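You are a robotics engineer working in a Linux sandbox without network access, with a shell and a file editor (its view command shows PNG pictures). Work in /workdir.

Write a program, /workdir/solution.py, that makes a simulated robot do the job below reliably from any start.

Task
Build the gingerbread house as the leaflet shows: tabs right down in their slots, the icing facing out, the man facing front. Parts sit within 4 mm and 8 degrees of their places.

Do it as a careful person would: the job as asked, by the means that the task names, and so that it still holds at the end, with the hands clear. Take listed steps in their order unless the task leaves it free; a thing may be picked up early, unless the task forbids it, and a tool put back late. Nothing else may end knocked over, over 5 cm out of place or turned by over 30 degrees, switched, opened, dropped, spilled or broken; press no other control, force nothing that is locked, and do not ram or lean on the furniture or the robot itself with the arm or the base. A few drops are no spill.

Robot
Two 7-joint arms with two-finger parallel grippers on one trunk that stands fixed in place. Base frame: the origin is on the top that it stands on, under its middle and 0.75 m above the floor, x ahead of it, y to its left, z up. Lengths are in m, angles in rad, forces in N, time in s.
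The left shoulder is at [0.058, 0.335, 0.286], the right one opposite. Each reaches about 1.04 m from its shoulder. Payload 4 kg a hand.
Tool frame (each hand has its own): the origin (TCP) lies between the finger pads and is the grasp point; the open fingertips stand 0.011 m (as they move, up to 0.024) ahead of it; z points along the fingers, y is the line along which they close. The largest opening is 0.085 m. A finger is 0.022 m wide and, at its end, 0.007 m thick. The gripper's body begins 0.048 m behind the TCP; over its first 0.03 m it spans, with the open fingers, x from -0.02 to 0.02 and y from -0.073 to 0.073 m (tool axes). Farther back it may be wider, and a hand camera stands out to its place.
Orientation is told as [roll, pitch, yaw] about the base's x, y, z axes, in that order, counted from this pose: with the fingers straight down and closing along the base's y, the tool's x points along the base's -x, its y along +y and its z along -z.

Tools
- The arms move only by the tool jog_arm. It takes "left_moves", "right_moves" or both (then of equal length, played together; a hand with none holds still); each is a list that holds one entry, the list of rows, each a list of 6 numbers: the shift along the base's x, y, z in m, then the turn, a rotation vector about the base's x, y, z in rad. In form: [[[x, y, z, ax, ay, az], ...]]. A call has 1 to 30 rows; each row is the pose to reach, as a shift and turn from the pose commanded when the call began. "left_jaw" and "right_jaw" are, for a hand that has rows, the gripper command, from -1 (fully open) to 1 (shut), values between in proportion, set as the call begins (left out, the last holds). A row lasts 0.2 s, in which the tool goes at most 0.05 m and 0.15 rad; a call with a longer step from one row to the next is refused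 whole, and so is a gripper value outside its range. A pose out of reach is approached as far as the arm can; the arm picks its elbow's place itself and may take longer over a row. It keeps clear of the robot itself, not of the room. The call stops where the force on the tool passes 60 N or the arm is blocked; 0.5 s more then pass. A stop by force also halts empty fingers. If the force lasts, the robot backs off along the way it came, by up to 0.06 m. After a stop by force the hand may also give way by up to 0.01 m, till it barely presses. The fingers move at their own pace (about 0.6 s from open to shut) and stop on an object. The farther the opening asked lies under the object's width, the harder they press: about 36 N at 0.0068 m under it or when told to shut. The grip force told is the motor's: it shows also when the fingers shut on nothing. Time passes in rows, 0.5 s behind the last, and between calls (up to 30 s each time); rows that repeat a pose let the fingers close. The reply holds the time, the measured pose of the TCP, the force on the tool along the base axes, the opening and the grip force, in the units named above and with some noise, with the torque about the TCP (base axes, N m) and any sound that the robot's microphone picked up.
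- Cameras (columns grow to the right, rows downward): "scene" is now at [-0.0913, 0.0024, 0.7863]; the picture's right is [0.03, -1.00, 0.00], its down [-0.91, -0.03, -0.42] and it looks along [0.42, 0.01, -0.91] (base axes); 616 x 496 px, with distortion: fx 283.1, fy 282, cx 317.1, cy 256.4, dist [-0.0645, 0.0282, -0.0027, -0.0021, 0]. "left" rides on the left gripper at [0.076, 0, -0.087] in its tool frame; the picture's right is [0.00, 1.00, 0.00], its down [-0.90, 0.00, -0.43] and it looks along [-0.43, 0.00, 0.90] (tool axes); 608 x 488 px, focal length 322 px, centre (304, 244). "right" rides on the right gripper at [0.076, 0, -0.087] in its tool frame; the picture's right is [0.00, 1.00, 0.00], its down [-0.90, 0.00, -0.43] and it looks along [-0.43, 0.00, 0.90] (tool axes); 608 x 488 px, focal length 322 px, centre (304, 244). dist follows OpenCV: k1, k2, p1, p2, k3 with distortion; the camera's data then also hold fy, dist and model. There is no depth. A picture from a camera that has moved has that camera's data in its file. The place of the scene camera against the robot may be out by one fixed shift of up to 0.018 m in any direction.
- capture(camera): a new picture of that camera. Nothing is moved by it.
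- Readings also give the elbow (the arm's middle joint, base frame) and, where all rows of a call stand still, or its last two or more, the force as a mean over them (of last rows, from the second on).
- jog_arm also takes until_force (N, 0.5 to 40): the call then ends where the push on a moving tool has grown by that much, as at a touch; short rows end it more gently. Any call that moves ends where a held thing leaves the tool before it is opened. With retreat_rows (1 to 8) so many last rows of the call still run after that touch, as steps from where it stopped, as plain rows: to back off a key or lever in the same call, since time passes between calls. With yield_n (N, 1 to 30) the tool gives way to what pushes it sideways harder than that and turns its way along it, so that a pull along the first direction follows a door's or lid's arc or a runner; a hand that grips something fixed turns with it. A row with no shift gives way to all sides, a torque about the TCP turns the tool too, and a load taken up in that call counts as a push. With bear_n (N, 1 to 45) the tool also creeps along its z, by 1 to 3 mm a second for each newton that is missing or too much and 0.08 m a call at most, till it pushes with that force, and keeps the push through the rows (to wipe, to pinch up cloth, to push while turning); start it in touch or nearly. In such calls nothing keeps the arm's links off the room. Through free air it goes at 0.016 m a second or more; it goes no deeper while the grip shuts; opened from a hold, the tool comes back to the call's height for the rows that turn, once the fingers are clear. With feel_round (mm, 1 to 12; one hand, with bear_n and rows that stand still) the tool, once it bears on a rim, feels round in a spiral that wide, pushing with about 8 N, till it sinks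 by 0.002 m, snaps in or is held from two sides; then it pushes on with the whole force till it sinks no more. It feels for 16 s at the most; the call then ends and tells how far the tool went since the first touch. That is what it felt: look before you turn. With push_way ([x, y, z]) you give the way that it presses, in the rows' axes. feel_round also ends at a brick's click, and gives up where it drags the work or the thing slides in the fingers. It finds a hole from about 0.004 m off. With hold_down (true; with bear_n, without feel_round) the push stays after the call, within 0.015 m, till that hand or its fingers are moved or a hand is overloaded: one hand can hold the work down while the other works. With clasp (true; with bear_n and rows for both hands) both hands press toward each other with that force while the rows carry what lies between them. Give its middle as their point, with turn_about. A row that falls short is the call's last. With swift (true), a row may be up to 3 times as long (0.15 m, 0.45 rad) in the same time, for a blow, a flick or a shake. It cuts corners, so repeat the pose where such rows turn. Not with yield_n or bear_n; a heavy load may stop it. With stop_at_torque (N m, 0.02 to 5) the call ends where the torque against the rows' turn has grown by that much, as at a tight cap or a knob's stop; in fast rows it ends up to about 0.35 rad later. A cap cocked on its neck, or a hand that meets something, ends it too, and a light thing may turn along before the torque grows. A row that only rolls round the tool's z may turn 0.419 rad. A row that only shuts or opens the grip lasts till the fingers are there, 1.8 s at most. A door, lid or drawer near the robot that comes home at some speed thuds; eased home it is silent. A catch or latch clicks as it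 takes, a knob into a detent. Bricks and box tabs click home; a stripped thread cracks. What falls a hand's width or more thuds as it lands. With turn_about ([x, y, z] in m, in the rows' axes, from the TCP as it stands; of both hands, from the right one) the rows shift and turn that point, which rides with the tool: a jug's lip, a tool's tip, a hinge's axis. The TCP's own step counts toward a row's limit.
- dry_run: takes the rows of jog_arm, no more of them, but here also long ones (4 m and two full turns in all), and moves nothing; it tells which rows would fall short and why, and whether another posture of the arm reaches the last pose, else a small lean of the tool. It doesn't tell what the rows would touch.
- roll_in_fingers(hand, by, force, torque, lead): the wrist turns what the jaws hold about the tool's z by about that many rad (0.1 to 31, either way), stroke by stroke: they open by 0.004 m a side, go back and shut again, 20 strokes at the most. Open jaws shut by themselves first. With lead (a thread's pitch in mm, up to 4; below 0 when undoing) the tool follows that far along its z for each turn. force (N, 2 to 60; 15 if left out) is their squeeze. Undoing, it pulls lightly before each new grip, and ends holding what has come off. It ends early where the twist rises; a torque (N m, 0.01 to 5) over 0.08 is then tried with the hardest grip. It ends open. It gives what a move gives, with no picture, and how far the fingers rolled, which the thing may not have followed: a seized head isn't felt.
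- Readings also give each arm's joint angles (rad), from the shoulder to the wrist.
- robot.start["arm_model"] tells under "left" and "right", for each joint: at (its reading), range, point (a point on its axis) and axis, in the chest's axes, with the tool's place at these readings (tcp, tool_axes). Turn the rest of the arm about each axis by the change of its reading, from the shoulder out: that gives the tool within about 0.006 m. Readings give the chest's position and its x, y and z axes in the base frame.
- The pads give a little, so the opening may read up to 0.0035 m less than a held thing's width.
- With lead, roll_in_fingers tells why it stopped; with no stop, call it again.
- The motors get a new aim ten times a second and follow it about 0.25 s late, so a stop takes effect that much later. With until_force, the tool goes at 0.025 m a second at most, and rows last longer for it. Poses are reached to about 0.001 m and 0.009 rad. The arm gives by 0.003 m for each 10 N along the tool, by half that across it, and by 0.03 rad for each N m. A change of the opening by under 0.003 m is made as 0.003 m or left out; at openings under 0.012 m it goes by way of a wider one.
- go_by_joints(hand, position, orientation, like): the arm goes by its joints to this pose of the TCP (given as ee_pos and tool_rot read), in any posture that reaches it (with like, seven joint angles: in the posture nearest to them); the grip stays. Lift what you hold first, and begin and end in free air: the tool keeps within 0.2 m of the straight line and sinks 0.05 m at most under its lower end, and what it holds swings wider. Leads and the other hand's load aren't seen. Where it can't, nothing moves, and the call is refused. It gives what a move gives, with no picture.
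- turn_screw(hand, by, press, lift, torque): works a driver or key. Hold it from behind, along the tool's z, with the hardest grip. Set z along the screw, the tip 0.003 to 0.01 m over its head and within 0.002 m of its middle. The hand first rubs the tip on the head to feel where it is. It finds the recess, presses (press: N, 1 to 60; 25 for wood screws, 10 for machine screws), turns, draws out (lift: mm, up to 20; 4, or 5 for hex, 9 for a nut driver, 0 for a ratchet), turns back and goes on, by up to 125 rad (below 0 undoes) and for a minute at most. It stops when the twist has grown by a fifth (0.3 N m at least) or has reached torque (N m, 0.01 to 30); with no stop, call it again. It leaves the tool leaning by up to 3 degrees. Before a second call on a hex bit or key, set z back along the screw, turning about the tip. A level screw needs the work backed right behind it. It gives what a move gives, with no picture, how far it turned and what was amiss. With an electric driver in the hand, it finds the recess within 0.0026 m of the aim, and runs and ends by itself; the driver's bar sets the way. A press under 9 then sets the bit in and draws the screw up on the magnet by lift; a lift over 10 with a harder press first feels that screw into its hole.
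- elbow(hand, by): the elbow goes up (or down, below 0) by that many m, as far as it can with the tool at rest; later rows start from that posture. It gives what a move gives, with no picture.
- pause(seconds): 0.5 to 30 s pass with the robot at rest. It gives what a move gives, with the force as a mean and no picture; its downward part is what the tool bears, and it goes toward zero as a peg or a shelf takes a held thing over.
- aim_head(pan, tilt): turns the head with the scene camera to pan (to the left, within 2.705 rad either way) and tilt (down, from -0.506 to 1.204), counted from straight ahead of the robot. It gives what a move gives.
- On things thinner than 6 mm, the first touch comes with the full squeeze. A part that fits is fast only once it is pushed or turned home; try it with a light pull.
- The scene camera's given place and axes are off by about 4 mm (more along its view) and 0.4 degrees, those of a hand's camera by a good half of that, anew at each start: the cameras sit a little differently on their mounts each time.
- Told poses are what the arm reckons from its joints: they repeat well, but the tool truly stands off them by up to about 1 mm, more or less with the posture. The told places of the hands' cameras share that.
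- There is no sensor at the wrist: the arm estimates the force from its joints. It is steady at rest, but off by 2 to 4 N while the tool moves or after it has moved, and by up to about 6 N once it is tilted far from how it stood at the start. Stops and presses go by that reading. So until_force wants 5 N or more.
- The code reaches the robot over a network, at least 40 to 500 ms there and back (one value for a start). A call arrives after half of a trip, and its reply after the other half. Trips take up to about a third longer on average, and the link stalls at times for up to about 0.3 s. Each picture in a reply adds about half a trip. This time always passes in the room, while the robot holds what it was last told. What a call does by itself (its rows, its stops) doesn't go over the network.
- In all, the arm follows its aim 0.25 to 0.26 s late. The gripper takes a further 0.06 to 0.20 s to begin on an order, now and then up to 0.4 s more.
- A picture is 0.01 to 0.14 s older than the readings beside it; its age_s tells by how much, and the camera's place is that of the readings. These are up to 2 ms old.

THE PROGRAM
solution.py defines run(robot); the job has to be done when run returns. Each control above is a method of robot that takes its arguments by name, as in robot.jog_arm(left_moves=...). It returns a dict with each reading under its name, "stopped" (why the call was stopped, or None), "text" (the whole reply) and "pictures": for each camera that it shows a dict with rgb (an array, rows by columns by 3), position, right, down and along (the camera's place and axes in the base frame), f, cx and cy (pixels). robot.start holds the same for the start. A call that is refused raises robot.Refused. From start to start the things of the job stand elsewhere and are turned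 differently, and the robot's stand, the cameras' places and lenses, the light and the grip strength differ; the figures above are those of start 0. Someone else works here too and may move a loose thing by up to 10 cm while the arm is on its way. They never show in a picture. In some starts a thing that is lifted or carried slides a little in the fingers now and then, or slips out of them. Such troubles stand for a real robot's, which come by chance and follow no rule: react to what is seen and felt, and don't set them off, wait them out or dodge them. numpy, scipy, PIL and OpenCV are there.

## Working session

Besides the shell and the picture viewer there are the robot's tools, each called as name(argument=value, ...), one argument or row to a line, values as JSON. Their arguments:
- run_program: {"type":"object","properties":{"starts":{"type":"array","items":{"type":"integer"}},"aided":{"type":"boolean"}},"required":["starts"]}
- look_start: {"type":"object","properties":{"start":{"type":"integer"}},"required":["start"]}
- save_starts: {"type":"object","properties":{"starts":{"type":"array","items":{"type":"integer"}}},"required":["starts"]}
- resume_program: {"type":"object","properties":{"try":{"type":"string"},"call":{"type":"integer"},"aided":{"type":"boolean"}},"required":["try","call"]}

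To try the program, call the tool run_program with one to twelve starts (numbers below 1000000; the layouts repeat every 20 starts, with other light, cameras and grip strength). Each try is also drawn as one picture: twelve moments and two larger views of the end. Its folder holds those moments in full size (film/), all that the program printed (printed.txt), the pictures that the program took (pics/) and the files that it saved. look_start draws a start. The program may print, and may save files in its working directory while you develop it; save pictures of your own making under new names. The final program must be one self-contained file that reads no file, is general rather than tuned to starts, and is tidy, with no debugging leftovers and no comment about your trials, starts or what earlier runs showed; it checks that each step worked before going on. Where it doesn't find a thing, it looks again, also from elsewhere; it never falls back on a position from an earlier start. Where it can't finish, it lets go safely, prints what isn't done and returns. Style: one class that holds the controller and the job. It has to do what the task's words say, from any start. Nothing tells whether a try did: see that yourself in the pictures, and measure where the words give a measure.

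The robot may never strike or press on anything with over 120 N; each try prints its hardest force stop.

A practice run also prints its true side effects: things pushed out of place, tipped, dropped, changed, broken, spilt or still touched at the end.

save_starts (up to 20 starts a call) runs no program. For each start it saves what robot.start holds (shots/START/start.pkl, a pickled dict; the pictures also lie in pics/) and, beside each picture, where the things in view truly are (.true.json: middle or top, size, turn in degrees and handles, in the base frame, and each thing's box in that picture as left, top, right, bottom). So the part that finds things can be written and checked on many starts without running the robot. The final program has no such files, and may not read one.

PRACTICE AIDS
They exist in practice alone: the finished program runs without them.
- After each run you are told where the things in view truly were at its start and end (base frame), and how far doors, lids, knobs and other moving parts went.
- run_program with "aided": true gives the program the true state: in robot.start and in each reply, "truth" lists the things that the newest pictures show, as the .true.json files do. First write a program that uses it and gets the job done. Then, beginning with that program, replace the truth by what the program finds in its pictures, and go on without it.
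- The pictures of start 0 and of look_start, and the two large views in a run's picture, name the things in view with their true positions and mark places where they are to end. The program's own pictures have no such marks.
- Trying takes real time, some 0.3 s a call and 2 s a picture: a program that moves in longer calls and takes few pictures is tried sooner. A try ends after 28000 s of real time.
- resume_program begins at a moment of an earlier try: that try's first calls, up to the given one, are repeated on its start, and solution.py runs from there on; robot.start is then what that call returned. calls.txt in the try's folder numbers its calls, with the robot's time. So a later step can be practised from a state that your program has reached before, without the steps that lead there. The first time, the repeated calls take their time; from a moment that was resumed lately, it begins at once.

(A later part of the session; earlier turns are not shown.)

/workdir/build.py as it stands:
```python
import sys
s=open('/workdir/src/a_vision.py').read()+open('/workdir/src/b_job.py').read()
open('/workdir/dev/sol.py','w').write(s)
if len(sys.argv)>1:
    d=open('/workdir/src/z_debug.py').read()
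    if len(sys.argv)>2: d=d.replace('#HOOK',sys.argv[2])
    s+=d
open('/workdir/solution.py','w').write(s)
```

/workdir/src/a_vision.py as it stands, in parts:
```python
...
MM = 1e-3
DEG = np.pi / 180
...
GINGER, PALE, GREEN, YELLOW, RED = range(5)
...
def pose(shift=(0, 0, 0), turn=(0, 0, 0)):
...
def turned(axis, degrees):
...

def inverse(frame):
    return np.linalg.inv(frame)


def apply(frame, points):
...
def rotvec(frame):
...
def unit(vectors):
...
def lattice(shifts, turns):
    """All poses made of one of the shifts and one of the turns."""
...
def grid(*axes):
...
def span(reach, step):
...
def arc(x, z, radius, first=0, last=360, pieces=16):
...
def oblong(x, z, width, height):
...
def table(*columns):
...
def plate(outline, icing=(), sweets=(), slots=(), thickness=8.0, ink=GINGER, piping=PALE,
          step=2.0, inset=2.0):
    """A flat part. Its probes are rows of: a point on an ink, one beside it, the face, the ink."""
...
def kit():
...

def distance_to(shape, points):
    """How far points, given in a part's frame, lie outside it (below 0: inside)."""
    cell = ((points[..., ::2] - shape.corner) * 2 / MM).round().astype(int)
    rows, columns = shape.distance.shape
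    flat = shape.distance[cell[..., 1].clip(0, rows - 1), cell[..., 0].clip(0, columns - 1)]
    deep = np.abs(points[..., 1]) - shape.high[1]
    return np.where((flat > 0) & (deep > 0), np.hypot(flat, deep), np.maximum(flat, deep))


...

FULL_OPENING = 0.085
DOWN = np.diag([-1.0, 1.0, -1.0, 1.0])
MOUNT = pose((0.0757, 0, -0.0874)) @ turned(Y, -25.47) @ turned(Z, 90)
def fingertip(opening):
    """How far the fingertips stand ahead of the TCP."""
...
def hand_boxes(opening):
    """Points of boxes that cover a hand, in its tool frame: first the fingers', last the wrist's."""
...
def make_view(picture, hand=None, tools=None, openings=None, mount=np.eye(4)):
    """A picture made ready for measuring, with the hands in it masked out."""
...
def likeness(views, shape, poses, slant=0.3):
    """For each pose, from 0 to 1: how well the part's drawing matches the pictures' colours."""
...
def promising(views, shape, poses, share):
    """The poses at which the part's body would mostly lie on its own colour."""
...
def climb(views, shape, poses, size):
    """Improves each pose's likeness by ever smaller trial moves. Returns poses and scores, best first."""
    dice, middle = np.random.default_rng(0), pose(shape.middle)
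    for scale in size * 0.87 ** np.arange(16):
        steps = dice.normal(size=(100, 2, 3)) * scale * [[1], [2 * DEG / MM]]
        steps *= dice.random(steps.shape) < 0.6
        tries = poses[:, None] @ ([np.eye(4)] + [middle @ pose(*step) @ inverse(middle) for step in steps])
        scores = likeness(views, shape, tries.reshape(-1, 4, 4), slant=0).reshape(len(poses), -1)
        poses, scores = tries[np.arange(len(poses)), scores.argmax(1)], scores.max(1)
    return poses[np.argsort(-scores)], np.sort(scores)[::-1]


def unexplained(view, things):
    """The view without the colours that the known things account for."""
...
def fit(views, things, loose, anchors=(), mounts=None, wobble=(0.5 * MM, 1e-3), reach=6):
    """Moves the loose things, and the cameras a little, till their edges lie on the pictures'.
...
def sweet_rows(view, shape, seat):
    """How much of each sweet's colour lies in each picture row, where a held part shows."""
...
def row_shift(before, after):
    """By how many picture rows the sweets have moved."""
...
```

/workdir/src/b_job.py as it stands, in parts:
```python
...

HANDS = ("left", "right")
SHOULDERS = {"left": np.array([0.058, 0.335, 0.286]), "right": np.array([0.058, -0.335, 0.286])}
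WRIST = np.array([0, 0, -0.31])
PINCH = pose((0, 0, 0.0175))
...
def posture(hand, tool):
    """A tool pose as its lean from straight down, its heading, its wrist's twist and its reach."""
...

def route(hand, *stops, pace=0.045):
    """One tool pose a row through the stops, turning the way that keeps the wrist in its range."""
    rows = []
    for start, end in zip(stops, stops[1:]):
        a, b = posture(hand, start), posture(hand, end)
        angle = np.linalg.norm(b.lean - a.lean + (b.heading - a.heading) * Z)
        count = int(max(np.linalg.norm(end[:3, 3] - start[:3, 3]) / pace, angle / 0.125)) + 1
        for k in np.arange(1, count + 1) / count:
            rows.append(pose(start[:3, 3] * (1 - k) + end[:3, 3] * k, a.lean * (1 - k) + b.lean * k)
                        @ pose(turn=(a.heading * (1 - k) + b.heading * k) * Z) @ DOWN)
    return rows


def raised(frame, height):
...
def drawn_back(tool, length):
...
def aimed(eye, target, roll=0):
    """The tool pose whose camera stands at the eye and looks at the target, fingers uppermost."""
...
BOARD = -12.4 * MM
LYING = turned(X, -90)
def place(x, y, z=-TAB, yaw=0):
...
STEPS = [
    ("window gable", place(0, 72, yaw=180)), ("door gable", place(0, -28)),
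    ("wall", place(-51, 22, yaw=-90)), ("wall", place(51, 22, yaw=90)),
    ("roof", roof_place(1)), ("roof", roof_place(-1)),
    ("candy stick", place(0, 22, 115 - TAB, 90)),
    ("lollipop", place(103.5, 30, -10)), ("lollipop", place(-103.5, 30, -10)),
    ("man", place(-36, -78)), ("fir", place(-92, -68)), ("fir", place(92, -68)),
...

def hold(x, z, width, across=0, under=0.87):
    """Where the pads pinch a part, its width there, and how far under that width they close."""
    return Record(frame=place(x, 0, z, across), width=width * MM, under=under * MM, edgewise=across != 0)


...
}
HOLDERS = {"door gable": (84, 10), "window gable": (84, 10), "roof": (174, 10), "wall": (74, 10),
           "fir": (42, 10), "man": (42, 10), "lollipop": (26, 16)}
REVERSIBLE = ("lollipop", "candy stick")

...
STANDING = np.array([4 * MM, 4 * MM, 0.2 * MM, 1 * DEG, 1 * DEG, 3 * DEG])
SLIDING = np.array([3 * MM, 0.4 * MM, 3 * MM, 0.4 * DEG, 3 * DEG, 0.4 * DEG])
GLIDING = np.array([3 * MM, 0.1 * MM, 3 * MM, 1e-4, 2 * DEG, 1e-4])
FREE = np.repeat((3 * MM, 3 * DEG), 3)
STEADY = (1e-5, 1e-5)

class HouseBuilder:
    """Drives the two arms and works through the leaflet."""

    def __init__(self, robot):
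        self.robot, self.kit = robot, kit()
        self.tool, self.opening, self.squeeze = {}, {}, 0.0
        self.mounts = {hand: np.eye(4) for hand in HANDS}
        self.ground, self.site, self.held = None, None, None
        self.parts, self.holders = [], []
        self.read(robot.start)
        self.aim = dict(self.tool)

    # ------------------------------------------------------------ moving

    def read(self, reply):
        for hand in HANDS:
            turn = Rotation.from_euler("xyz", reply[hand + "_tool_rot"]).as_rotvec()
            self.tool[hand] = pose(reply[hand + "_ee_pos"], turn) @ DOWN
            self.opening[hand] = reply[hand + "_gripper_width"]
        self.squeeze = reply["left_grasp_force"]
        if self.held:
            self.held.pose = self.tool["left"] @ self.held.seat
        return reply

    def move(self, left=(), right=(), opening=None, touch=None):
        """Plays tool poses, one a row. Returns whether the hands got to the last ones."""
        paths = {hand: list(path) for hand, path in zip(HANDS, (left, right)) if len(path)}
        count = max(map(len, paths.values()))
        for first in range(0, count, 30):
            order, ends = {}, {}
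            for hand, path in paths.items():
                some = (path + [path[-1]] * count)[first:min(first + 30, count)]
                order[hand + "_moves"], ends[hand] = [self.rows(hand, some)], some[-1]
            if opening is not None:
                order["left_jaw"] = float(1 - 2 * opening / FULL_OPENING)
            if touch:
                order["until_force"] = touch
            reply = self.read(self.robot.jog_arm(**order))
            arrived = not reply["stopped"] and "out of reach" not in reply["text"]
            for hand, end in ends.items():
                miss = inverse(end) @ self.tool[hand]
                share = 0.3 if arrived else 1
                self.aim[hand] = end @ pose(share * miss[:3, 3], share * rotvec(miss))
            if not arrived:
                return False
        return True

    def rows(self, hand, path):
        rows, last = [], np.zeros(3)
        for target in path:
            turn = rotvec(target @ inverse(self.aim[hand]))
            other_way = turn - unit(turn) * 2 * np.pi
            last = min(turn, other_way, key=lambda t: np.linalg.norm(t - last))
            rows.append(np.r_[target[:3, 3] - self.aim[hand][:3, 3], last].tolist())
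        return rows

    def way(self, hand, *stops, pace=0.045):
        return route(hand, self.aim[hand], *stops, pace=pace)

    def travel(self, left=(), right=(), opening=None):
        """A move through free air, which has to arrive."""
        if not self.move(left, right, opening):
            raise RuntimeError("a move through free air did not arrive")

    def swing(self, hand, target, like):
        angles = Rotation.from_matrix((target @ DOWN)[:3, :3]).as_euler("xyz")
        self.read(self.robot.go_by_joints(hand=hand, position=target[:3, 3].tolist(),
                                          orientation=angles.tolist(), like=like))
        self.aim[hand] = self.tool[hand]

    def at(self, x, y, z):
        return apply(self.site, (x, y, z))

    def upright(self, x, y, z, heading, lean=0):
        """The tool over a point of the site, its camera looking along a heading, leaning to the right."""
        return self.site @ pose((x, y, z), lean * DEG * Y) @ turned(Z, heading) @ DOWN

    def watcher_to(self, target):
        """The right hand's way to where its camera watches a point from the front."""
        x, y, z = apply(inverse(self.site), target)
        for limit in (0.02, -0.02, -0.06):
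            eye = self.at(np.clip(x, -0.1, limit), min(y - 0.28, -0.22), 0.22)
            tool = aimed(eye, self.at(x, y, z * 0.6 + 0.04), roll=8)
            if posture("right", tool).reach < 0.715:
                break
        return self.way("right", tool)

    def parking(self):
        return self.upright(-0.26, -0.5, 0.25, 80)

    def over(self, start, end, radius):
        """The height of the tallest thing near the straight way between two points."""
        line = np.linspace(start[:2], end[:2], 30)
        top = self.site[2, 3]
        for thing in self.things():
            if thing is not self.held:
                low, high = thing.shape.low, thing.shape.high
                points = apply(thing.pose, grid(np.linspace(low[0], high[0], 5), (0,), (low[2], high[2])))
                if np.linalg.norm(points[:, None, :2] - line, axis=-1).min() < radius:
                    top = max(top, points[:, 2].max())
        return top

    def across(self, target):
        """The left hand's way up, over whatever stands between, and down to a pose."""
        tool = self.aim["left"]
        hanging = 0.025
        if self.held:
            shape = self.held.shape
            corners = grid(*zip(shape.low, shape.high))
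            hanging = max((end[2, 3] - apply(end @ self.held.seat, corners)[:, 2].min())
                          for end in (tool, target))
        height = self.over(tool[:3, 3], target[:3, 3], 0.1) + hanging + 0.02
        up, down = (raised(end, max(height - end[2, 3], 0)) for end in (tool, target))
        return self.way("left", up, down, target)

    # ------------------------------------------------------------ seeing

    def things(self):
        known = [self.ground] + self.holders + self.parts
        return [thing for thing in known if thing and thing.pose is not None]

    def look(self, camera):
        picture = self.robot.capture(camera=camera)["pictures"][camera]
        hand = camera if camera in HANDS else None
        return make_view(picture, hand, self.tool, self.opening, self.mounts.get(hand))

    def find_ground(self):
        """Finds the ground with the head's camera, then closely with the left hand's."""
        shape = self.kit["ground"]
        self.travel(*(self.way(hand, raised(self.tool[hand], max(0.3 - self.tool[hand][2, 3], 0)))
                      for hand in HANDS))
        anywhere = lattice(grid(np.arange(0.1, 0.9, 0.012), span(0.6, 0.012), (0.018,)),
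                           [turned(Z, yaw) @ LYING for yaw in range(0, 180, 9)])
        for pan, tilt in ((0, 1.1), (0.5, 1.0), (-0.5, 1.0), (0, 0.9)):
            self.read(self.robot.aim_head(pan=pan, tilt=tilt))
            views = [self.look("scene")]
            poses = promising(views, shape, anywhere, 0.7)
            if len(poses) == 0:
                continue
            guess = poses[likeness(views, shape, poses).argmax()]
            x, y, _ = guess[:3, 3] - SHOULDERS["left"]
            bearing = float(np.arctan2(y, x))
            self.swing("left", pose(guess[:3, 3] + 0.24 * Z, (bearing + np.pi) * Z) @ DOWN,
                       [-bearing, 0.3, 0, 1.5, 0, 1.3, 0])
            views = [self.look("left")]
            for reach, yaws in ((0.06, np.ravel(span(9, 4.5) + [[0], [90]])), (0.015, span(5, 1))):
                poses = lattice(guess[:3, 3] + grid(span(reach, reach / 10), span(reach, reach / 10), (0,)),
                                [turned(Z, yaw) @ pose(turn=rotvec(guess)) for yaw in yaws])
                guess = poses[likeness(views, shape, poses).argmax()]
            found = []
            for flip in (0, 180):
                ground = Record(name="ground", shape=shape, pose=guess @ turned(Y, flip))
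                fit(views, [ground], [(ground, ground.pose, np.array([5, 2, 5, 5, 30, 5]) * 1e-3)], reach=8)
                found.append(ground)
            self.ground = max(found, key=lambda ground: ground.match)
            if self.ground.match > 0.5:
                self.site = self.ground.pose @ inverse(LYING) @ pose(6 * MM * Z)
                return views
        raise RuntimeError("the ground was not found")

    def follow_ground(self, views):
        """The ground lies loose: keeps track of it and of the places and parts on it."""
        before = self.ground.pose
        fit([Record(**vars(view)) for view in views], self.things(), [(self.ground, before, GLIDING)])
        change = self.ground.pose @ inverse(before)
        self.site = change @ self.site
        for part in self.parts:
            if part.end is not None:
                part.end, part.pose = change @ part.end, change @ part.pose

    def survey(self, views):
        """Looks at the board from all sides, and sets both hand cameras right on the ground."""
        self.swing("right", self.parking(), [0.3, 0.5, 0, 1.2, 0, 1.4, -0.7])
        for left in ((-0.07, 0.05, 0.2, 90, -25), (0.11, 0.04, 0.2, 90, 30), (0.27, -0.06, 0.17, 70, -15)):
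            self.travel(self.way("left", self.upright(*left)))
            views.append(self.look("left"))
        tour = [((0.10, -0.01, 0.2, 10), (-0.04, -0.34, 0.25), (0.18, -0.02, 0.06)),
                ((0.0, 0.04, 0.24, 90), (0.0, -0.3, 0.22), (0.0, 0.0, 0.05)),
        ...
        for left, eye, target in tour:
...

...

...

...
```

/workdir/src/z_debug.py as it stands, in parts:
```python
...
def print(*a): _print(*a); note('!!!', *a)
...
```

```bash
cd /workdir && python3 - <<'EOF'
p='src/b_job.py'; s=open(p).read()
def rep(a,b):
    global s
    assert s.count(a)==1,(s.count(a),a); s=s.replace(a,b)
def between(a,b,new):
    global s
    i=s.index(a); j=s.index(b,i); s=s[:i]+new+s[j:]
rep("FULL_OPENING = 0.085\n","")
rep('HANDS = ("left", "right")\n','HANDS = ("left", "right")\nOTHER = {"left": "right", "right": "left"}\n')
rep("def route(hand,",'''def strain(hand, tool):
    """How awkward a tool pose is for the arm: under 1 it is easy, over 10 it is out of reach."""
    arm = posture(hand, tool)
    return (100 * max(arm.reach - 0.69, 0) + 1000 * max(arm.reach - 0.72, 0.29 - arm.reach, 0)
            + 0.1 * abs(arm.twist) + 20 * max(abs(arm.twist) - 2.6, 0))


def crowding(gap):
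    return 0.15 * max(12 - gap / MM, 0) + 2 * max(3 - gap / MM, 0)


def route(hand,''')
rep("place(103.5, 30, -10)), (\"lollipop\", place(-103.5, 30, -10))","place(103, 30, -10)), (\"lollipop\", place(-103, 30, -10))")
between("def hold(x","HOLDERS = ",'''def hold(x, z, width, across=0, under=2.3, least=2.5):
    """Where the pads pinch a part, its width there, how far under it they close, the least squeeze."""
    return Record(frame=place(x, 0, z, across), width=width * MM, under=under * MM, least=least,
                  edgewise=across != 0)


def edge_hold(x, z, width, across, shared=True):
    """A hold on a lying part's edges; a shared one leaves room for the other hand's usual hold."""
    return Record(frame=place(x, 0, z) @ turned(Y, across), width=width * MM, under=3 * MM, least=3,
                  shared=shared)


HOLDS = {
    "door gable": hold(0, 103, 8), "window gable": hold(0, 103, 8), "wall": hold(0, 51, 8),
    "roof": hold(8, 65, 7, under=1.7, least=3.5), "fir": hold(0, 60, 8, least=2),
    "man": hold(0, 41, 43.5, across=90, under=2, least=2),
    "lollipop": hold(0, 59, 10, under=1.1, least=1), "candy stick": hold(0, 10, 16, under=2.3, least=2),
}
IN_ITS_HOLE = hold(0, 59, 10, under=0.8, least=0.9)
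GABLE_EDGES = [edge_hold(0, -2.5, 59.2, 90), edge_hold(0, 125.5, 26, 90, shared=False)]
EDGE_HOLDS = {
    "door gable": GABLE_EDGES, "window gable": GABLE_EDGES,
    "wall": [edge_hold(x, 35.4, 51.6, 0) for x in (-38, 38)]
    + [edge_hold(x, 30.6, 61.2, 0, shared=False) for x in (-15, 0, 15)],
    "roof": [edge_hold(x, 37.3, 74.2, 0, shared=abs(x - 8) > 40) for x in (-55, -38, -15, 10, 35, 55)],
    "fir": [edge_hold(0, 5, 22.6, 90), edge_hold(0, 19, 50.6, 90), edge_hold(0, 41, 39, 90, shared=False)],
    "man": [edge_hold(0, 12, 34, 90), edge_hold(0, 44.5, 43, 90, shared=False),
            edge_hold(0, 63.5, 22.6, 90, shared=False)],
    "lollipop": [edge_hold(0, 59.8, 28, turn, shared=turn == 90) for turn in (90, 50, 130)],
}
''')
rep('REVERSIBLE = ("lollipop", "candy stick")','TWO_FACED = ("fir", "lollipop", "candy stick")\nDISC, RIM = 59.8 * MM * Z, 4.5 * MM * Z')
rep("FREE = np","LEANING = np.array([0.3 * MM, 0.3 * MM, 1 * MM, 3 * DEG, 3 * DEG, 4 * DEG])\nFREE = np")
s=s[:s.index("class HouseBuilder")]+'''class HouseBuilder:
    """Drives the two arms and works through the leaflet."""

    def __init__(self, robot):
        self.robot, self.kit = robot, kit()
        self.tool, self.opening, self.squeeze = {}, {}, {}
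        self.mounts = {hand: np.eye(4) for hand in HANDS}
        self.held = dict.fromkeys(HANDS)
        self.ground, self.site = None, None
        self.parts, self.holders = [], []
        self.dice = np.random.default_rng(0)
        self.read(robot.start)
        self.aim = dict(self.tool)

    # ------------------------------------------------------------ moving

    def read(self, reply):
        for hand, part in self.held.items():
            turn = Rotation.from_euler("xyz", reply[hand + "_tool_rot"]).as_rotvec()
            self.tool[hand] = pose(reply[hand + "_ee_pos"], turn) @ DOWN
            self.opening[hand] = reply[hand + "_gripper_width"]
            self.squeeze[hand] = reply[hand + "_grasp_force"]
            if part:
                part.pose = self.tool[hand] @ part.seat
        return reply

    def move(self, paths, opening=None, touch=None):
        """Plays each hand's tool poses, one a row; the opening is the first hand's. Returns whether they arrived."""
        count = max(map(len, paths.values()))
        for first in range(0, count, 30):
            order, ends = {}, {}
            for hand, path in paths.items():
                some = (path + [path[-1]] * count)[first:min(first + 30, count)]
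                order[hand + "_moves"], ends[hand] = [self.rows(hand, some)], some[-1]
            if opening is not None:
                order[next(iter(paths)) + "_jaw"] = float(max(1 - 2 * opening / FULL_OPENING, -1))
            if touch:
                order["until_force"] = touch
            reply = self.read(self.robot.jog_arm(**order))
            arrived = not reply["stopped"] and "out of reach" not in reply["text"]
            for hand, end in ends.items():
                miss = inverse(end) @ self.tool[hand]
                share = 0.3 if arrived else 1
                self.aim[hand] = end @ pose(share * miss[:3, 3], share * rotvec(miss))
            if not arrived:
                return False
        return True

    def rows(self, hand, path):
        rows, last = [], np.zeros(3)
        for target in path:
            turn = rotvec(target @ inverse(self.aim[hand]))
            other_way = turn - unit(turn) * 2 * np.pi
            last = min(turn, other_way, key=lambda t: np.linalg.norm(t - last))
            rows.append(np.r_[target[:3, 3] - self.aim[hand][:3, 3], last].tolist())
        return rows

    def way(self, hand, *stops, pace=0.045):
        return route(hand, self.aim[hand], *stops, pace=pace)

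    def travel(self, paths, opening=None):
        """A move through free air, which has to arrive."""
        if not self.move(paths, opening):
            raise RuntimeError("a move through free air did not arrive")

    def go(self, hand, *stops, pace=0.045, opening=None):
        self.travel({hand: self.way(hand, *stops, pace=pace)}, opening)

    def set_fingers(self, hand, opening, rows=1):
        self.move({hand: [self.aim[hand]] * rows}, opening)

    def feel_down(self, hand, target):
        """Moves the fingers on to a pose till they touch something. Returns how far short they stopped."""
        near = drawn_back(target, 0.028)
        self.move({hand: self.way(hand, near, pace=0.02) + route(hand, near, target, pace=0.005)}, touch=6)
        return (inverse(self.tool[hand]) @ target)[2, 3]

    def swing(self, hand, target, like):
        angles = Rotation.from_matrix((target @ DOWN)[:3, :3]).as_euler("xyz")
        self.read(self.robot.go_by_joints(hand=hand, position=target[:3, 3].tolist(),
                                          orientation=angles.tolist(), like=like))
        self.aim[hand] = self.tool[hand]

    def at(self, x, y, z):
        return apply(self.site, (x, y, z))

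    def upright(self, x, y, z, heading, lean=0):
        """The tool over a point of the site, its camera looking along a heading, leaning to the right."""
        return self.site @ pose((x, y, z), lean * DEG * Y) @ turned(Z, heading) @ DOWN

    def watcher_to(self, target):
        """The right hand's way to where its camera watches a point from the front."""
        x, y, z = apply(inverse(self.site), target)
        for limit in (0.02, -0.02, -0.06):
            eye = self.at(np.clip(x, -0.1, limit), min(y - 0.28, -0.22), 0.22)
            tool = aimed(eye, self.at(x, y, z * 0.6 + 0.04), roll=8)
            if posture("right", tool).reach < 0.715:
                break
        return self.way("right", tool)

    def parking(self, hand):
        return self.upright(0.38, 0.12, 0.3, 90) if hand == "left" else self.upright(-0.26, -0.5, 0.25, 80)

    def over(self, start, end, but):
        """The height of the tallest thing, but one, near the straight way between two points."""
        line = np.linspace(start[:2], end[:2], 30)
        top = self.site[2, 3]
        for thing in self.things(but):
            points = apply(thing.pose, skeleton(thing.shape))
            if np.linalg.norm(points[:, None, :2] - line, axis=-1).min() < 0.1:
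                top = max(top, points[:, 2].max())
        return top

    def across(self, hand, target):
        """A hand's way up, over whatever stands between, and down to a pose."""
        tool, part = self.aim[hand], self.held[hand]
        load = apply(part.seat, skeleton(part.shape)) if part else [fingertip(0) * Z]
        hanging = max(end[2, 3] - apply(end, load)[:, 2].min() for end in (tool, target))
        height = self.over(tool[:3, 3], target[:3, 3], part) + hanging + 0.02
        up, down = (raised(end, max(height - end[2, 3], 0)) for end in (tool, target))
        return self.way(hand, up, down, target)

    def set_out(self, hand, target, opening=None):
        """Sends a hand to a pose, once the other one, if it is empty, is out of its way."""
        other = OTHER[hand]
        if not self.held[other] and not np.allclose(self.aim[other], self.parking(other), atol=0.03):
            self.travel({other: self.across(other, self.parking(other))}, FULL_OPENING)
        self.travel({hand: self.across(hand, target)}, opening)

    # ------------------------------------------------------------ seeing

    def things(self, but=None):
        known = [self.ground] + self.holders + self.parts
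        return [thing for thing in known if thing and thing.pose is not None and thing is not but]

    def look(self, camera):
        picture = self.robot.capture(camera=camera)["pictures"][camera]
        hand = camera if camera in HANDS else None
        return make_view(picture, hand, self.tool, self.opening, self.mounts.get(hand))

    def find_ground(self):
        """Finds the ground with the head's camera, then closely with the left hand's."""
        shape = self.kit["ground"]
        self.travel({hand: self.way(hand, raised(tool, max(0.3 - tool[2, 3], 0))) for hand, tool in self.tool.items()})
        anywhere = lattice(grid(np.arange(0.1, 0.9, 0.012), span(0.6, 0.012), (0.018,)),
                           [turned(Z, yaw) @ LYING for yaw in range(0, 180, 9)])
        for pan, tilt in ((0, 1.1), (0.5, 1.0), (-0.5, 1.0), (0, 0.9)):
            self.read(self.robot.aim_head(pan=pan, tilt=tilt))
            views = [self.look("scene")]
            poses = promising(views, shape, anywhere, 0.7)
            if len(poses) == 0:
                continue
            guess = poses[likeness(views, shape, poses).argmax()]
            x, y, _ = guess[:3, 3] - SHOULDERS["left"]
            bearing = float(np.arctan2(y, x))
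            self.swing("left", pose(guess[:3, 3] + 0.24 * Z, (bearing + np.pi) * Z) @ DOWN,
                       [-bearing, 0.3, 0, 1.5, 0, 1.3, 0])
            views = [self.look("left")]
            for reach, yaws in ((0.06, np.ravel(span(9, 4.5) + [[0], [90]])), (0.015, span(5, 1))):
                poses = lattice(guess[:3, 3] + grid(span(reach, reach / 10), span(reach, reach / 10), (0,)),
                                [turned(Z, yaw) @ pose(turn=rotvec(guess)) for yaw in yaws])
                guess = poses[likeness(views, shape, poses).argmax()]
            found = []
            for flip in (0, 180):
                ground = Record(name="ground", shape=shape, pose=guess @ turned(Y, flip))
                fit(views, [ground], [(ground, ground.pose, np.array([5, 2, 5, 5, 30, 5]) * 1e-3)], reach=8)
                found.append(ground)
            self.ground = max(found, key=lambda ground: ground.match)
            if self.ground.match > 0.5:
                self.site = self.ground.pose @ inverse(LYING) @ pose(6 * MM * Z)
                return views
        raise RuntimeError("the ground was not found")

    def follow_ground(self, views):
        """The ground lies loose: keeps track of it and of the places and parts on it."""
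        before = self.ground.pose
        fit([Record(**vars(view)) for view in views], self.things(), [(self.ground, before, GLIDING)])
        change = self.ground.pose @ inverse(before)
        self.site = change @ self.site
        for part in self.parts:
            if part.end is not None:
                part.end = change @ part.end
            if part.done:
                part.pose = change @ part.pose

    def tour(self):
        """Views of the board from all sides, by both hands."""
        views = []
        for left in ((-0.07, 0.05, 0.2, 90, -25), (0.11, 0.04, 0.2, 90, 30), (0.27, -0.06, 0.17, 70, -15)):
            self.set_out("left", self.upright(*left), FULL_OPENING)
            views.append(self.look("left"))
        for left, eye, target in (((0.10, -0.01, 0.2, 10), (-0.04, -0.34, 0.25), (0.18, -0.02, 0.06)),
                                  ((0.0, 0.04, 0.24, 90), (0.0, -0.3, 0.22), (0.0, 0.0, 0.05)),
                                  ((-0.10, 0.02, 0.22, 170), (-0.14, -0.36, 0.27), (-0.17, -0.04, 0.05))):
            self.travel({"left": self.across("left", self.upright(*left)),
                         "right": self.way("right", aimed(self.at(*eye), self.at(*target), roll=8))})
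            views += [self.look(hand) for hand in HANDS]
        return views

    def survey(self):
        """Finds the ground, sets both hand cameras right on it, and finds the parts."""
        views = self.find_ground()
        self.swing("right", self.parking("right"), [0.3, 0.5, 0, 1.2, 0, 1.4, -0.7])
        views += self.tour()
        spread = np.array([3 * MM, 2 * MM, 3 * MM, 1e-3, 0.02, 1e-3])
        for reach in (12, 9, 6, 4):
            for view in views:
                view.camera = view.tool @ self.mounts[view.hand] @ MOUNT
            fit(views, [self.ground], [(self.ground, self.ground.pose, spread)], mounts=self.mounts, reach=reach)
        self.site = self.ground.pose @ inverse(LYING) @ pose(6 * MM * Z)
        for name in HOLDS:
            for _ in range([step for step, _ in STEPS].count(name)):
                part = Record(name=name, shape=self.kit[name], hold=HOLDS[name], pose=None, goal=None,
                              end=None, done=False)
                self.parts.append(part)
                if self.search(views, part) and name in HOLDERS:
                    width, height = HOLDERS[name]
                    block = plate(oblong(0, height / 2, width, height), thickness=24)
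                    self.holders.append(Record(name="holder", shape=block, pose=part.pose))
                part.origin = part.pose

    def search(self, views, part):
        """Looks in the views for a part that stands on the board (the stick lies)."""
        shape, lying = part.shape, part.name == "candy stick"
        part.pose = None
        spots = grid(span(0.5, 0.004), np.arange(-0.26, 0.15, 0.004), (BOARD + 0.4 * MM,))
        if lying:
            spots = promising(views, Record(ink=RED, probes=shape.probes[20:50], middle=shape.middle),
                              self.site @ lattice(spots, [np.eye(4)]), 0.15)
            spots = apply(inverse(self.site), spots[:, :3, 3])
        poses = self.site @ lattice(spots, [turned(Z, yaw) for yaw in (range(0, 180, 6) if lying else (0, 90))])
        for other in self.things():
            if other.name != "holder":
                middles = apply(inverse(other.pose), poses[:, :3] @ np.r_[shape.middle, 1])
                poses = poses[distance_to(other.shape, middles) > 0.007]
        poses = promising(views, shape, poses, 0.5 if lying else 0.6)
        if part.name not in TWO_FACED:
            poses = np.concatenate([poses, poses @ turned(Z, 180)])
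        scores = likeness(views, shape, poses, slant=0 if lying else 0.3)
        if len(poses) == 0 or scores.max() < 0.13:
            return False
        part.pose = poses[scores.argmax()]
        fit(views, self.things(), [(part, part.pose, STANDING)], wobble=STEADY, reach=4)
        return True

    def hunt(self, views, part):
        """Looks in the views for a part that may lie or lean anywhere, or still stand where it stood."""
        shape, centred = part.shape, pose(-part.shape.middle)
        part.pose = None
        fresh = [unexplained(view, self.things()) for view in views]
        spots = self.site @ lattice(grid(span(0.5, 0.007), np.arange(-0.26, 0.18, 0.007), (-0.004, 0.02)), [np.eye(4)])
        speck = Record(ink=shape.ink, middle=0 * Z, probes=table(grid(*[span(0.006, 0.012)] * 3), 0 * Z, 0 * Z, shape.ink))
        spots = apply(inverse(self.site), promising(fresh, speck, spots, 0.25)[:, :3, 3])
        seeds = [place for place in (part.origin, part.end) if place is not None]
        for face, first in product((-90, 90), range(0, 360, 60)) if len(spots) else ():
            poses = self.site @ lattice(spots, [turned(Z, first + yaw) @ turned(X, face) @ centred
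                                                for yaw in range(0, 60, 12)])
            seeds.append(poses[likeness(fresh, shape, poses, slant=0).argmax()])
        if seeds:
            self.pin_down(views, part, seeds, 12 * MM)

    def pin_down(self, views, part, seeds, size):
        """Measures a part that is roughly in one of some poses. Its pose is None if it does not show there."""
        fresh = [unexplained(view, self.things(part)) for view in views]
        poses, scores = climb(fresh, part.shape, np.array(seeds), size)
        guesses = list(poses[scores >= 0.85 * scores[0]][:4]) or [poses[0]]
        self.best_fit(views, part, guesses, guesses[0] @ pose(part.shape.middle), FREE, (5,), wobble=STEADY)
        if not self.shows(part):
            part.pose = None
        elif part.name == "candy stick":
            _, y, z = part.pose[2, :3]
            part.pose = part.pose @ about(part.shape.middle, turned(X, -np.arctan2(y, z) / DEG))

    # ------------------------------------------------------------ planning a grip

    def clearance(self, hand, tool, opening, but):
        """The least gap between a hand and the board, the other hand or any thing but one."""
        points, other = apply(tool, np.vstack(hand_boxes(opening))), OTHER[hand]
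        gap = points[:, 2].min() - self.site[2, 3] - BOARD + 4 * MM
        for thing in self.things(but):
            if np.linalg.norm(thing.pose[:3, 3] - tool[:3, 3]) < 0.35:
                gap = min(gap, distance_to(thing.shape, apply(inverse(thing.pose), points)).min())
        if self.held[other]:
            beside = cKDTree(apply(self.tool[other], np.vstack(hand_boxes(self.opening[other]))))
            gap = min(gap, beside.query(points, distance_upper_bound=0.03)[0].min() - 3 * MM)
        return gap

    def plan(self, part):
        """The grip (the left tool in the part's frame) that is clear and easy at both ends of the way."""
        stick, width = part.name == "candy stick", part.hold.width
        leans = (0,) if stick or part.name == "roof" else span(36, 12)
        options = []
        for side, lean, shift, roll, flip in product(
                (0, 180), leans, *((span(0.036, 0.012), span(30, 15), (0, 180)) if stick else [(0,)] * 3)):
            grip = (pose(shift * X) @ part.hold.frame @ turned(Y, lean) @ turned(Z, side)
                    @ DOWN @ inverse(PINCH))
            start = part.pose @ about(part.shape.middle, turned(X, roll))
            end = self.site @ part.goal @ turned(Z, flip)
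            cost = abs(lean) / 30 + abs(roll) / 20 + abs(shift) / 0.02
            cost += sum(strain("left", tool) for tool in (start @ grip, raised(start @ grip, 0.06), end @ grip))
            options.append(Record(cost=cost, grip=grip, start=start, end=end))
        best = None
        for option in sorted(options, key=lambda option: option.cost):
            if best and option.cost > best.cost:
                break
            option.gaps = (self.clearance("left", option.start @ option.grip, width + 0.014, part),
                           self.clearance("left", option.end @ option.grip, width + 0.006, part))
            option.cost += sum(map(crowding, option.gaps))
            if best is None or option.cost < best.cost:
                best = option
        if min(best.gaps) < -4 * MM or best.cost > 60:
            raise RuntimeError("there is no room for the hand")
        return best

    def plan_by_edges(self, part):
        """The hand and grip to lift a lying part; best is one by which the right hand can offer it."""
        options = []
        for hand, hold, side in product(HANDS, EDGE_HOLDS[part.name], (0, 180)):
            face = turned(X, -90 if part.pose[2, 1] < 0 else 90)
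            grip = drawn_back(hold.frame @ face @ turned(Z, side), fingertip(hold.width) - part.shape.high[1])
            tool, offers = part.pose @ grip, hand == "right" and hold.shared
            gap = self.clearance(hand, drawn_back(tool, 2 * MM), min(hold.width + 0.008, FULL_OPENING), part)
            cost = strain(hand, tool) + strain(hand, raised(tool, 0.07)) + crowding(gap + 3 * MM)
            cost += np.linalg.norm(hold.frame[:3, 3] - part.shape.middle) / 0.05 + self.dice.random()
            cost += strain(hand, self.offering(inverse(grip))) * 3 if offers else 6
            options.append(Record(cost=cost, hand=hand, hold=hold, grip=grip, offers=offers, gap=gap))
        best = min(options, key=lambda option: option.cost)
        if best.gap < -4 * MM or best.cost > 40:
            raise RuntimeError("no hand can get at it where it lies")
        return best

    # ------------------------------------------------------------ a part that has fallen

    def offering(self, seat):
        """The right tool's pose in which a part so seated stands upright in front of the house."""
        tool = self.site @ turned(Z, -45 if seat[2, 1] > 0 else 135) @ inverse(seat)
        tool[:3, 3] = self.at(-0.03, -0.14, 0.19)
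        return tool

    def lift_by_edges(self, part):
        """Lifts a lying part, and offers it to the left hand or else lays it down in a better spot."""
        plan = self.plan_by_edges(part)
        hand, opening = plan.hand, min(plan.hold.width + 0.012, FULL_OPENING)
        self.set_out(hand, drawn_back(part.pose @ plan.grip, 0.08), FULL_OPENING)
        views = [self.look(hand)]
        self.go(hand, drawn_back(part.pose @ plan.grip, 0.04))
        views.append(self.look(hand))
        spread = FREE * (0.5, 0.3, 0.5, 0.5, 1, 0.5)
        self.best_fit(views, part, [part.pose], part.pose @ pose(part.shape.middle), spread, (6, 12), wobble=STEADY)
        if not self.shows(part):
            part.pose = None
            raise RuntimeError("it does not lie where it was seen")
        target, advance = part.pose @ plan.grip, fingertip(plan.hold.width) - fingertip(opening)
        self.go(hand, drawn_back(target, 0.03), opening=opening)
        reached = self.feel_down(hand, drawn_back(target, -advance - 0.005)) < 0.009
        self.go(hand, drawn_back(self.aim[hand], advance + 0.001))
        if not (reached and self.pinch(hand, plan.hold)):
            self.go(hand, drawn_back(target, 0.06), pace=0.01, opening=opening)
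            part.pose = None
            raise RuntimeError("the fingers found no hold on its edges")
        part.seat, part.edges, self.held[hand] = inverse(plan.grip), plan.hold, part
        self.go(hand, drawn_back(target, 0.02), pace=0.005)
        self.offer(part) if plan.offers else self.lay_down(hand)

    def offer(self, part):
        """Holds the part upright in the right hand, and measures it there."""
        for _ in range(3):
            self.set_out("right", self.offering(part.seat))
            middle = apply(part.pose, part.shape.middle)
            self.set_out("left", aimed(middle + self.site[:3, :3] @ (0.15, 0.15, 0.13), middle), FULL_OPENING)
            turns = (0, 180) if part.name == "roof" else (0,)
            self.pin_down([self.look(hand) for hand in HANDS], part,
                          [part.pose @ about(part.shape.middle, turned(Y, turn)) for turn in turns], 4 * MM)
            if part.pose is None:
                break
            part.seat = inverse(self.tool["right"]) @ part.pose
            if part.pose[2, 2] > np.cos(6 * DEG):
                return
        self.lay_down("right")

    def lay_down(self, hand):
        """Lays the part that a hand holds by its edges in the freest spot that the right hand reaches."""
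        part = self.held[hand]
        flat = [turned(Z, heading) @ DOWN @ part.seat for heading in range(0, 360, 30)]
        spots = grid(np.arange(-0.2, 0.15, 0.02), np.arange(-0.16, 0.1, 0.02), (BOARD + part.shape.high[1],))
        poses = self.site @ lattice(spots, [pose(-apply(turn, part.shape.middle)) @ turn for turn in flat])
        points = np.array([apply(place, skeleton(part.shape)) for place in poses])
        room = sum(np.minimum(distance_to(thing.shape, apply(inverse(thing.pose), points)).min(1), 0.025)
                   * (1 if thing.name in ("ground", "holder") else 5) for thing in self.things(part))
        tools = poses[np.argsort(-room)[:60]] @ inverse(part.seat)
        target = min(tools, key=lambda tool: strain(hand, tool)
                     + crowding(self.clearance(hand, raised(tool, 0.015), FULL_OPENING, part)))
        self.set_out(hand, raised(target, 0.04))
        self.feel_down(hand, raised(target, -0.005))
        self.release(hand, part.edges.width + 0.01, 0.07)
        part.pose = None

    # ------------------------------------------------------------ taking a part

    def approach(self, part):
        """Brings the left hand over the part and measures where it is now. Returns the plan to take it."""
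        stick = part.name == "candy stick"
        for _ in range(6):
            if part.pose is None:
                if self.held["right"]:
                    self.lay_down("right")
                self.hunt(self.tour(), part)
            if part.pose is None:
                raise RuntimeError("it is nowhere to be seen")
            if abs(part.pose[2, 1]) > 0.5:
                self.lift_by_edges(part)
                continue
            plan = self.plan(part)
            self.set_out("left", drawn_back(plan.start @ plan.grip, 0.055), part.hold.width + 0.01)
            views, expected = [self.look("left")], apply(part.pose, part.shape.middle)
            if stick and part.pose[2, 3] < self.site[2, 3] + BOARD * 0.7:
                self.search(views, part)
            else:
                spread = STANDING * (0.5, 1, 1, 0.5, 0.5, 0.7)
                self.best_fit(views, part, [part.pose], part.pose, spread, (6, 14), wobble=STEADY)
                if not self.shows(part):
                    part.pose = None
            if part.pose is not None and np.linalg.norm(apply(part.pose, part.shape.middle) - expected) < 0.012:
                if self.held["right"]:
                    part.seat = inverse(self.tool["right"]) @ part.pose
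                again = self.plan(part)
                if np.linalg.norm(rotvec(inverse(self.aim["left"]) @ again.start @ again.grip)) > 0.15:
                    self.set_out("left", drawn_back(again.start @ again.grip, 0.055))
                return again
        raise RuntimeError("it does not stay where it was seen")

    def pinch(self, hand, hold):
        """Closes the fingers just hard enough to carry a part (gingerbread is soft). Returns whether they hold it."""
        opening = hold.width - hold.under
        for tries_left in (3, 2, 1, 0):
            self.set_fingers(hand, opening, rows=2)
            if hold.least < self.squeeze[hand] < 15 or tries_left == 0:
                return self.squeeze[hand] > 0.7
            if self.squeeze[hand] < hold.least:
                opening -= hold.under / 10 if hold.width < 0.02 else 1 * MM
            self.set_fingers(hand, hold.width + 0.004)

    def take(self, part):
        plan = self.approach(part)
        for shift in (0, 0.02, -0.02, 0.04) if part.name == "candy stick" else (0, 0):
            grip = pose(shift * X) @ plan.grip
            if self.feel_down("left", plan.start @ grip) < 2 * MM:
                break
            self.go("left", drawn_back(plan.start @ grip, 0.028))
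        else:
            raise RuntimeError("the fingers met something on the way down")
        if not self.pinch("left", part.hold):
            self.release("left", part.hold.width + 0.01, 0.06)
            raise RuntimeError("the fingers found no hold on it")
        if self.held["right"]:
            self.release("right", part.edges.width + 0.012, 0.06)
        part.seat = self.between_pads(inverse(self.tool["left"]) @ plan.start, inverse(grip))
        part.end, part.done, self.held["left"] = plan.end, False, part
        self.go("left", raised(self.aim["left"], 0.02), pace=0.008)
        self.set_out("left", self.aim["left"]) if self.opening["right"] < 0.084 else None

    @staticmethod
    def between_pads(seat, meant):
        """A part's pose in the hand, laid flat between the pads as the grip meant it to lie."""
        slide = PINCH[:3, 3]
        change = seat @ inverse(meant)
        shift = (apply(change, slide) - slide) * (1, 0, 1)
        return pose(slide + shift, rotvec(change) * Y) @ pose(-slide) @ meant

    def release(self, hand, opening, retreat):
        """Opens the fingers and draws them back, slowly at first."""
        self.held[hand] = None
        self.set_fingers(hand, opening)
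        clear, away = (drawn_back(self.aim[hand], length) for length in (retreat - 0.035, retreat))
        self.travel({hand: self.way(hand, clear, pace=0.008) + route(hand, clear, away)})

    def let_go(self, part):
        """Lets go of a part in its place; a lollipop first comes to rest between the loosened fingers."""
        if part.name == "lollipop":
            self.set_fingers("left", part.hold.width + 0.0028, rows=6)
        widths = part.hold.width + np.array([0.014, 0.009, 0.005])
        roomy = [width for width in widths if self.clearance("left", self.aim["left"], width, part) > 3 * MM]
        self.release("left", max(roomy, default=widths[-1]), 0.06 + 0.02 * part.hold.edgewise)

    # ------------------------------------------------------------ measuring a part

    def best_fit(self, views, part, guesses, frame, spread, reaches, **terms):
        """Fits the part from each guess and keeps the result that finds the most edges."""
        best = None
        for guess, reach in product(guesses, reaches):
            part.pose = guess
            fit([Record(**vars(view)) for view in views], self.things(), [(part, frame, spread)], reach=reach, **terms)
            if best is None or part.hits > 1.1 * best[0]:
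                best = part.hits, part.match, part.pose
        part.hits, part.match, part.pose = best

    def measure_held(self, face_on):
        """Measures the held part against the ground; returns its pose in the hand's told frame.

        Seen from its edge, a part only tells whether it has slid; then None is returned.
        """
        part, views = self.held["left"], [self.look(hand) for hand in HANDS]
        if face_on:
            part.sweets = part.seat, sweet_rows(views[0], part.shape, part.seat)
        elif abs(row_shift(part.sweets[1], sweet_rows(views[0], part.shape, part.sweets[0]))) > 3:
            return None
        fit(views, self.things(), [], [self.ground])
        tool = views[0].camera @ inverse(self.mounts["left"] @ MOUNT)
        guesses, spread = [tool @ part.seat], SLIDING * (0.25, 1, 0.25, 1, 0.25, 1)
        if face_on:
            slides = lattice(grid(span(0.016, 0.002), (0,), span(0.016, 0.002)),
                             [turned(Y, angle) for angle in span(24, 2)])
            poses = tool @ PINCH @ slides @ inverse(PINCH) @ part.seat
            guesses.append(poses[likeness(views, part.shape, poses).argmax()])
            spread = SLIDING * (np.array([1, 2, 1, 4, 1, 4]) if part.hold.edgewise else 1)
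        self.best_fit(views, part, guesses, tool @ PINCH, spread, (4, 9) if face_on else (4,),
                      anchors=[self.ground], wobble=(0.3 * MM, 0.6e-3))
        if face_on and not self.shows(part):
            self.held["left"], part.pose = None, None
            raise RuntimeError("it is not in the hand")
        part.seat = inverse(tool) @ part.pose
        return inverse(self.tool["left"]) @ part.pose

    @staticmethod
    def shows(part):
        return part.hits > 20 and part.match > (0.06 if part.name == "candy stick" else 0.25)

    @staticmethod
    def misfit(part, goal):
        """How far a part's middle is from its place, and by how many degrees it is turned."""
        change = inverse(goal) @ part.pose
        turn = rotvec(change) * ((0, 1, 1) if part.name == "candy stick" else 1)
        middle = part.shape.high * Z / 2
        return np.linalg.norm(apply(change, middle) - middle), np.linalg.norm(turn) / DEG

    def examine(self, views, part):
        """Measures a part that should sit in its place. Returns its misfit."""
        if part.name == "lollipop":
            leans = [(0, 0)] + arc(0, 0, 5.5 * DEG, pieces=8)[1:]
            guesses = [part.end @ about(RIM, pose(turn=(x, y, 0))) for x, y in leans]
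            self.best_fit(views, part, guesses, part.end @ pose(RIM), LEANING, (5,), anchors=[self.ground])
        else:
            self.best_fit(views, part, [part.end], part.end @ pose(part.shape.middle), FREE, (5, 12),
                          anchors=[self.ground])
        return self.misfit(part, part.end)

    # ------------------------------------------------------------ setting a part

    def bring(self, part, target):
        """Carries the part to a pose, where the right hand's camera comes to watch it."""
        left = self.across("left", target @ inverse(part.seat))
        right = self.watcher_to(apply(target, part.shape.middle))
        self.travel({"left": left, "right": [self.aim["right"]] * max(len(left) - len(right) + 2, 0) + right})

    def faces_front(self, goal):
        return abs(goal[:3, 0] @ self.site[:3, 0]) > 0.5

    def line_up(self, part, goal):
        """Measures the held part and brings it to just over its place. Returns its seat in the hand.

        The watcher has to see the part along the line of the fingers, so some are first shown to it.
        """
        if self.faces_front(goal) and not part.hold.edgewise:
            self.bring(part, raised(goal, 0.018))
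            return self.measure_held(face_on=True)
        x, y, _ = apply(inverse(self.site), goal[:3, 3])
        spot, yaws = {"candy stick": ((0, y, 0.14), (0, 180)), "man": ((-0.19, y, 0.045), (-90,))}.get(
            part.name, ((np.sign(x) * 0.16, y, 0.075), (0,)))
        self.bring(part, min((self.site @ pose(spot) @ turned(Z, yaw) for yaw in yaws),
                             key=lambda shown: strain("left", shown @ inverse(part.seat))))
        seat = self.measure_held(face_on=True)
        if part.name == "wall":
            askew = goal @ turned(Z, -22 * np.sign(x))
            stops = [raised(askew, 0.085), raised(askew, 0.022)]
            last = route("left", *(end @ inverse(seat) for end in (stops[-1], raised(goal, 0.018))), pace=0.001)
        else:
            yaw = np.arctan2(*(inverse(self.site) @ goal)[1::-1, 0])
            stops = [self.site @ pose(spot, yaw * Z), raised(goal, 0.045), raised(goal, 0.022)]
            last = []
        self.travel({"left": self.way("left", *(end @ inverse(seat) for end in stops)) + last,
                     "right": self.watcher_to(apply(goal, part.shape.middle))})
        return self.measure_held(face_on=False)

    def set_down(self, part):
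        """Puts the held part in its place, and lets go once it is seen to be home."""
        goal = part.end
        final = raised(goal, 0 if part.name in ("lollipop", "candy stick") else -1 * MM)
        if part.name == "roof":
            second = any(other.name == "roof" and other.done for other in self.parts)
            steep = [goal @ pose((0, 3.5 * MM, 7 * MM * np.sin(angle * DEG))) @ turned(X, angle) @ pose(-3.5 * MM * Y)
                     for angle in ((8, 8) if second else (5, 1))]
            goal, final = steep[0] @ pose(2 * MM * Z), steep[1]
        for _ in range(4):
            seat = self.line_up(part, goal)
            if seat is not None:
                stops = (end @ inverse(seat) for end in (raised(goal, 0.012), goal, final))
                self.move({"left": self.way("left", *stops, pace=0.004)}, touch=7)
                if self.measure_held(self.faces_front(goal) and part.name != "lollipop") is not None:
                    shift, turn = self.misfit(part, final)
                    if shift < 2.5 * MM and turn < 3:
                        if part.name == "lollipop":
                            self.move({"left": self.way("left", raised(self.aim["left"], -1.5 * MM), pace=0.001)})
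                        part.grip = inverse(part.end) @ self.aim["left"]
                        return self.let_go(part)
            self.go("left", raised(self.aim["left"], 0.022), pace=0.008)
        raise RuntimeError("it does not go into its place")

    def inspect(self, part):
        """Looks closely whether a part that was let go sits in its place. Returns its misfit."""
        x, y, _ = apply(inverse(self.site), part.end[:3, 3])
        if part.name in ("wall", "roof"):
            self.travel({"left": self.across("left", self.upright(np.sign(x) * 0.1, y, 0.17, 90 + np.sign(x) * 80))})
        views = [self.look(hand) for hand in HANDS]
        self.follow_ground(views)
        misfit = self.examine(views, part)
        if not self.shows(part):
            part.pose, part.done = None, False
            raise RuntimeError("it is not in its place")
        return misfit

    def stand_up(self, part):
        """Pinches a lollipop that has toppled against its hole's rim, and lets go of it upright."""
        fall = (apply(inverse(part.end) @ part.pose, DISC) - DISC) * (1, 1, 0)
        self.set_fingers("left", 0.03)
        if self.feel_down("left", part.end @ pose(fall * X) @ part.grip) < 2 * MM:
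            part.grip = pose(-0.12 * fall * Y) @ part.grip
            self.pinch("left", IN_ITS_HOLE)
            self.move({"left": self.way("left", part.end @ pose(-0.06 * fall * X) @ part.grip, pace=0.0015)})
        self.let_go(part)

    # ------------------------------------------------------------ the job

    def effort(self, part, goal):
        if part.pose is None:
            return np.inf
        return np.linalg.norm(part.pose[:3, 3] - goal[:3, 3]) + np.linalg.norm(rotvec(inverse(part.pose) @ goal))

    def install(self, part):
        """Takes the part and sets it, again if need be. Returns whether it sits in its place."""
        for attempt in range(7):
            try:
                if not self.held["left"]:
                    self.take(part)
                self.set_down(part)
                shift, turn = self.inspect(part)
                for _ in range(7 if part.name == "lollipop" else 0):
                    if turn > 3:
                        self.stand_up(part)
                        shift, turn = self.inspect(part)
                lenient = attempt > 1 or part.name == "lollipop"
                part.done = (shift < 3.8 * MM and turn < 7.5) if lenient else (shift < 2.5 * MM and turn < 3.5)
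                if part.done:
                    return True
                print(f"{part.name}: {shift / MM:.1f} mm and {turn:.0f} degrees out of place")
            except (RuntimeError, self.robot.Refused) as trouble:
                print(f"{part.name}: {trouble}")
        return False

    def review(self):
        views = self.tour()
        self.follow_ground(views)
        for part in self.parts:
            if part.done:
                self.examine(views, part)

    def build(self):
        self.survey()
        for name, goal in STEPS:
            spare = [part for part in self.parts if part.name == name and part.goal is None]
            part = min(spare, key=lambda part: self.effort(part, self.site @ goal))
            part.goal = goal
            if not self.install(part):
                print("Not done:", name)
                break
        else:
            self.review()
        self.set_out("left", self.upright(0.1, 0.05, 0.28, 90))


def run(robot):
    HouseBuilder(robot).build()
'''
open(p,'w').write(s)

p='src/a_vision.py'; s=open(p).read()
rep("def inverse(frame)",'''def about(point, turn):
    return pose(point) @ turn @ pose(-point)


def inverse(frame)''')
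rep("def distance_to(shape",'''def skeleton(shape):
    """Points spread over the middle plane of a part's bounding box."""
    low, high = shape.low, shape.high
    return grid(np.linspace(low[0], high[0], 7), (0,), np.linspace(low[2], high[2], 5))


def distance_to(shape''')
rep("dice, middle = np.random.default_rng(0), pose(shape.middle)","dice = np.random.default_rng(0)")
rep("middle @ pose(*step) @ inverse(middle)","about(shape.middle, pose(*step))")
open(p,'w').write(s)
EOF
python3 build.py && python3 -c "
import sys; sys.path.insert(0,'dev'); import sol; k=sol.kit(); print({n:(len(s.edges),len(s.probes)) for n,s in k.items()})"
```

```text
{'ground': (1566, 192), 'door gable': (1248, 183), 'window gable': (1276, 197), 'roof': (1080, 280), 'wall': (754, 111), 'fir': (958, 160), 'man': (734, 73), 'lollipop': (1510, 30), 'candy stick': (476, 94)}
```

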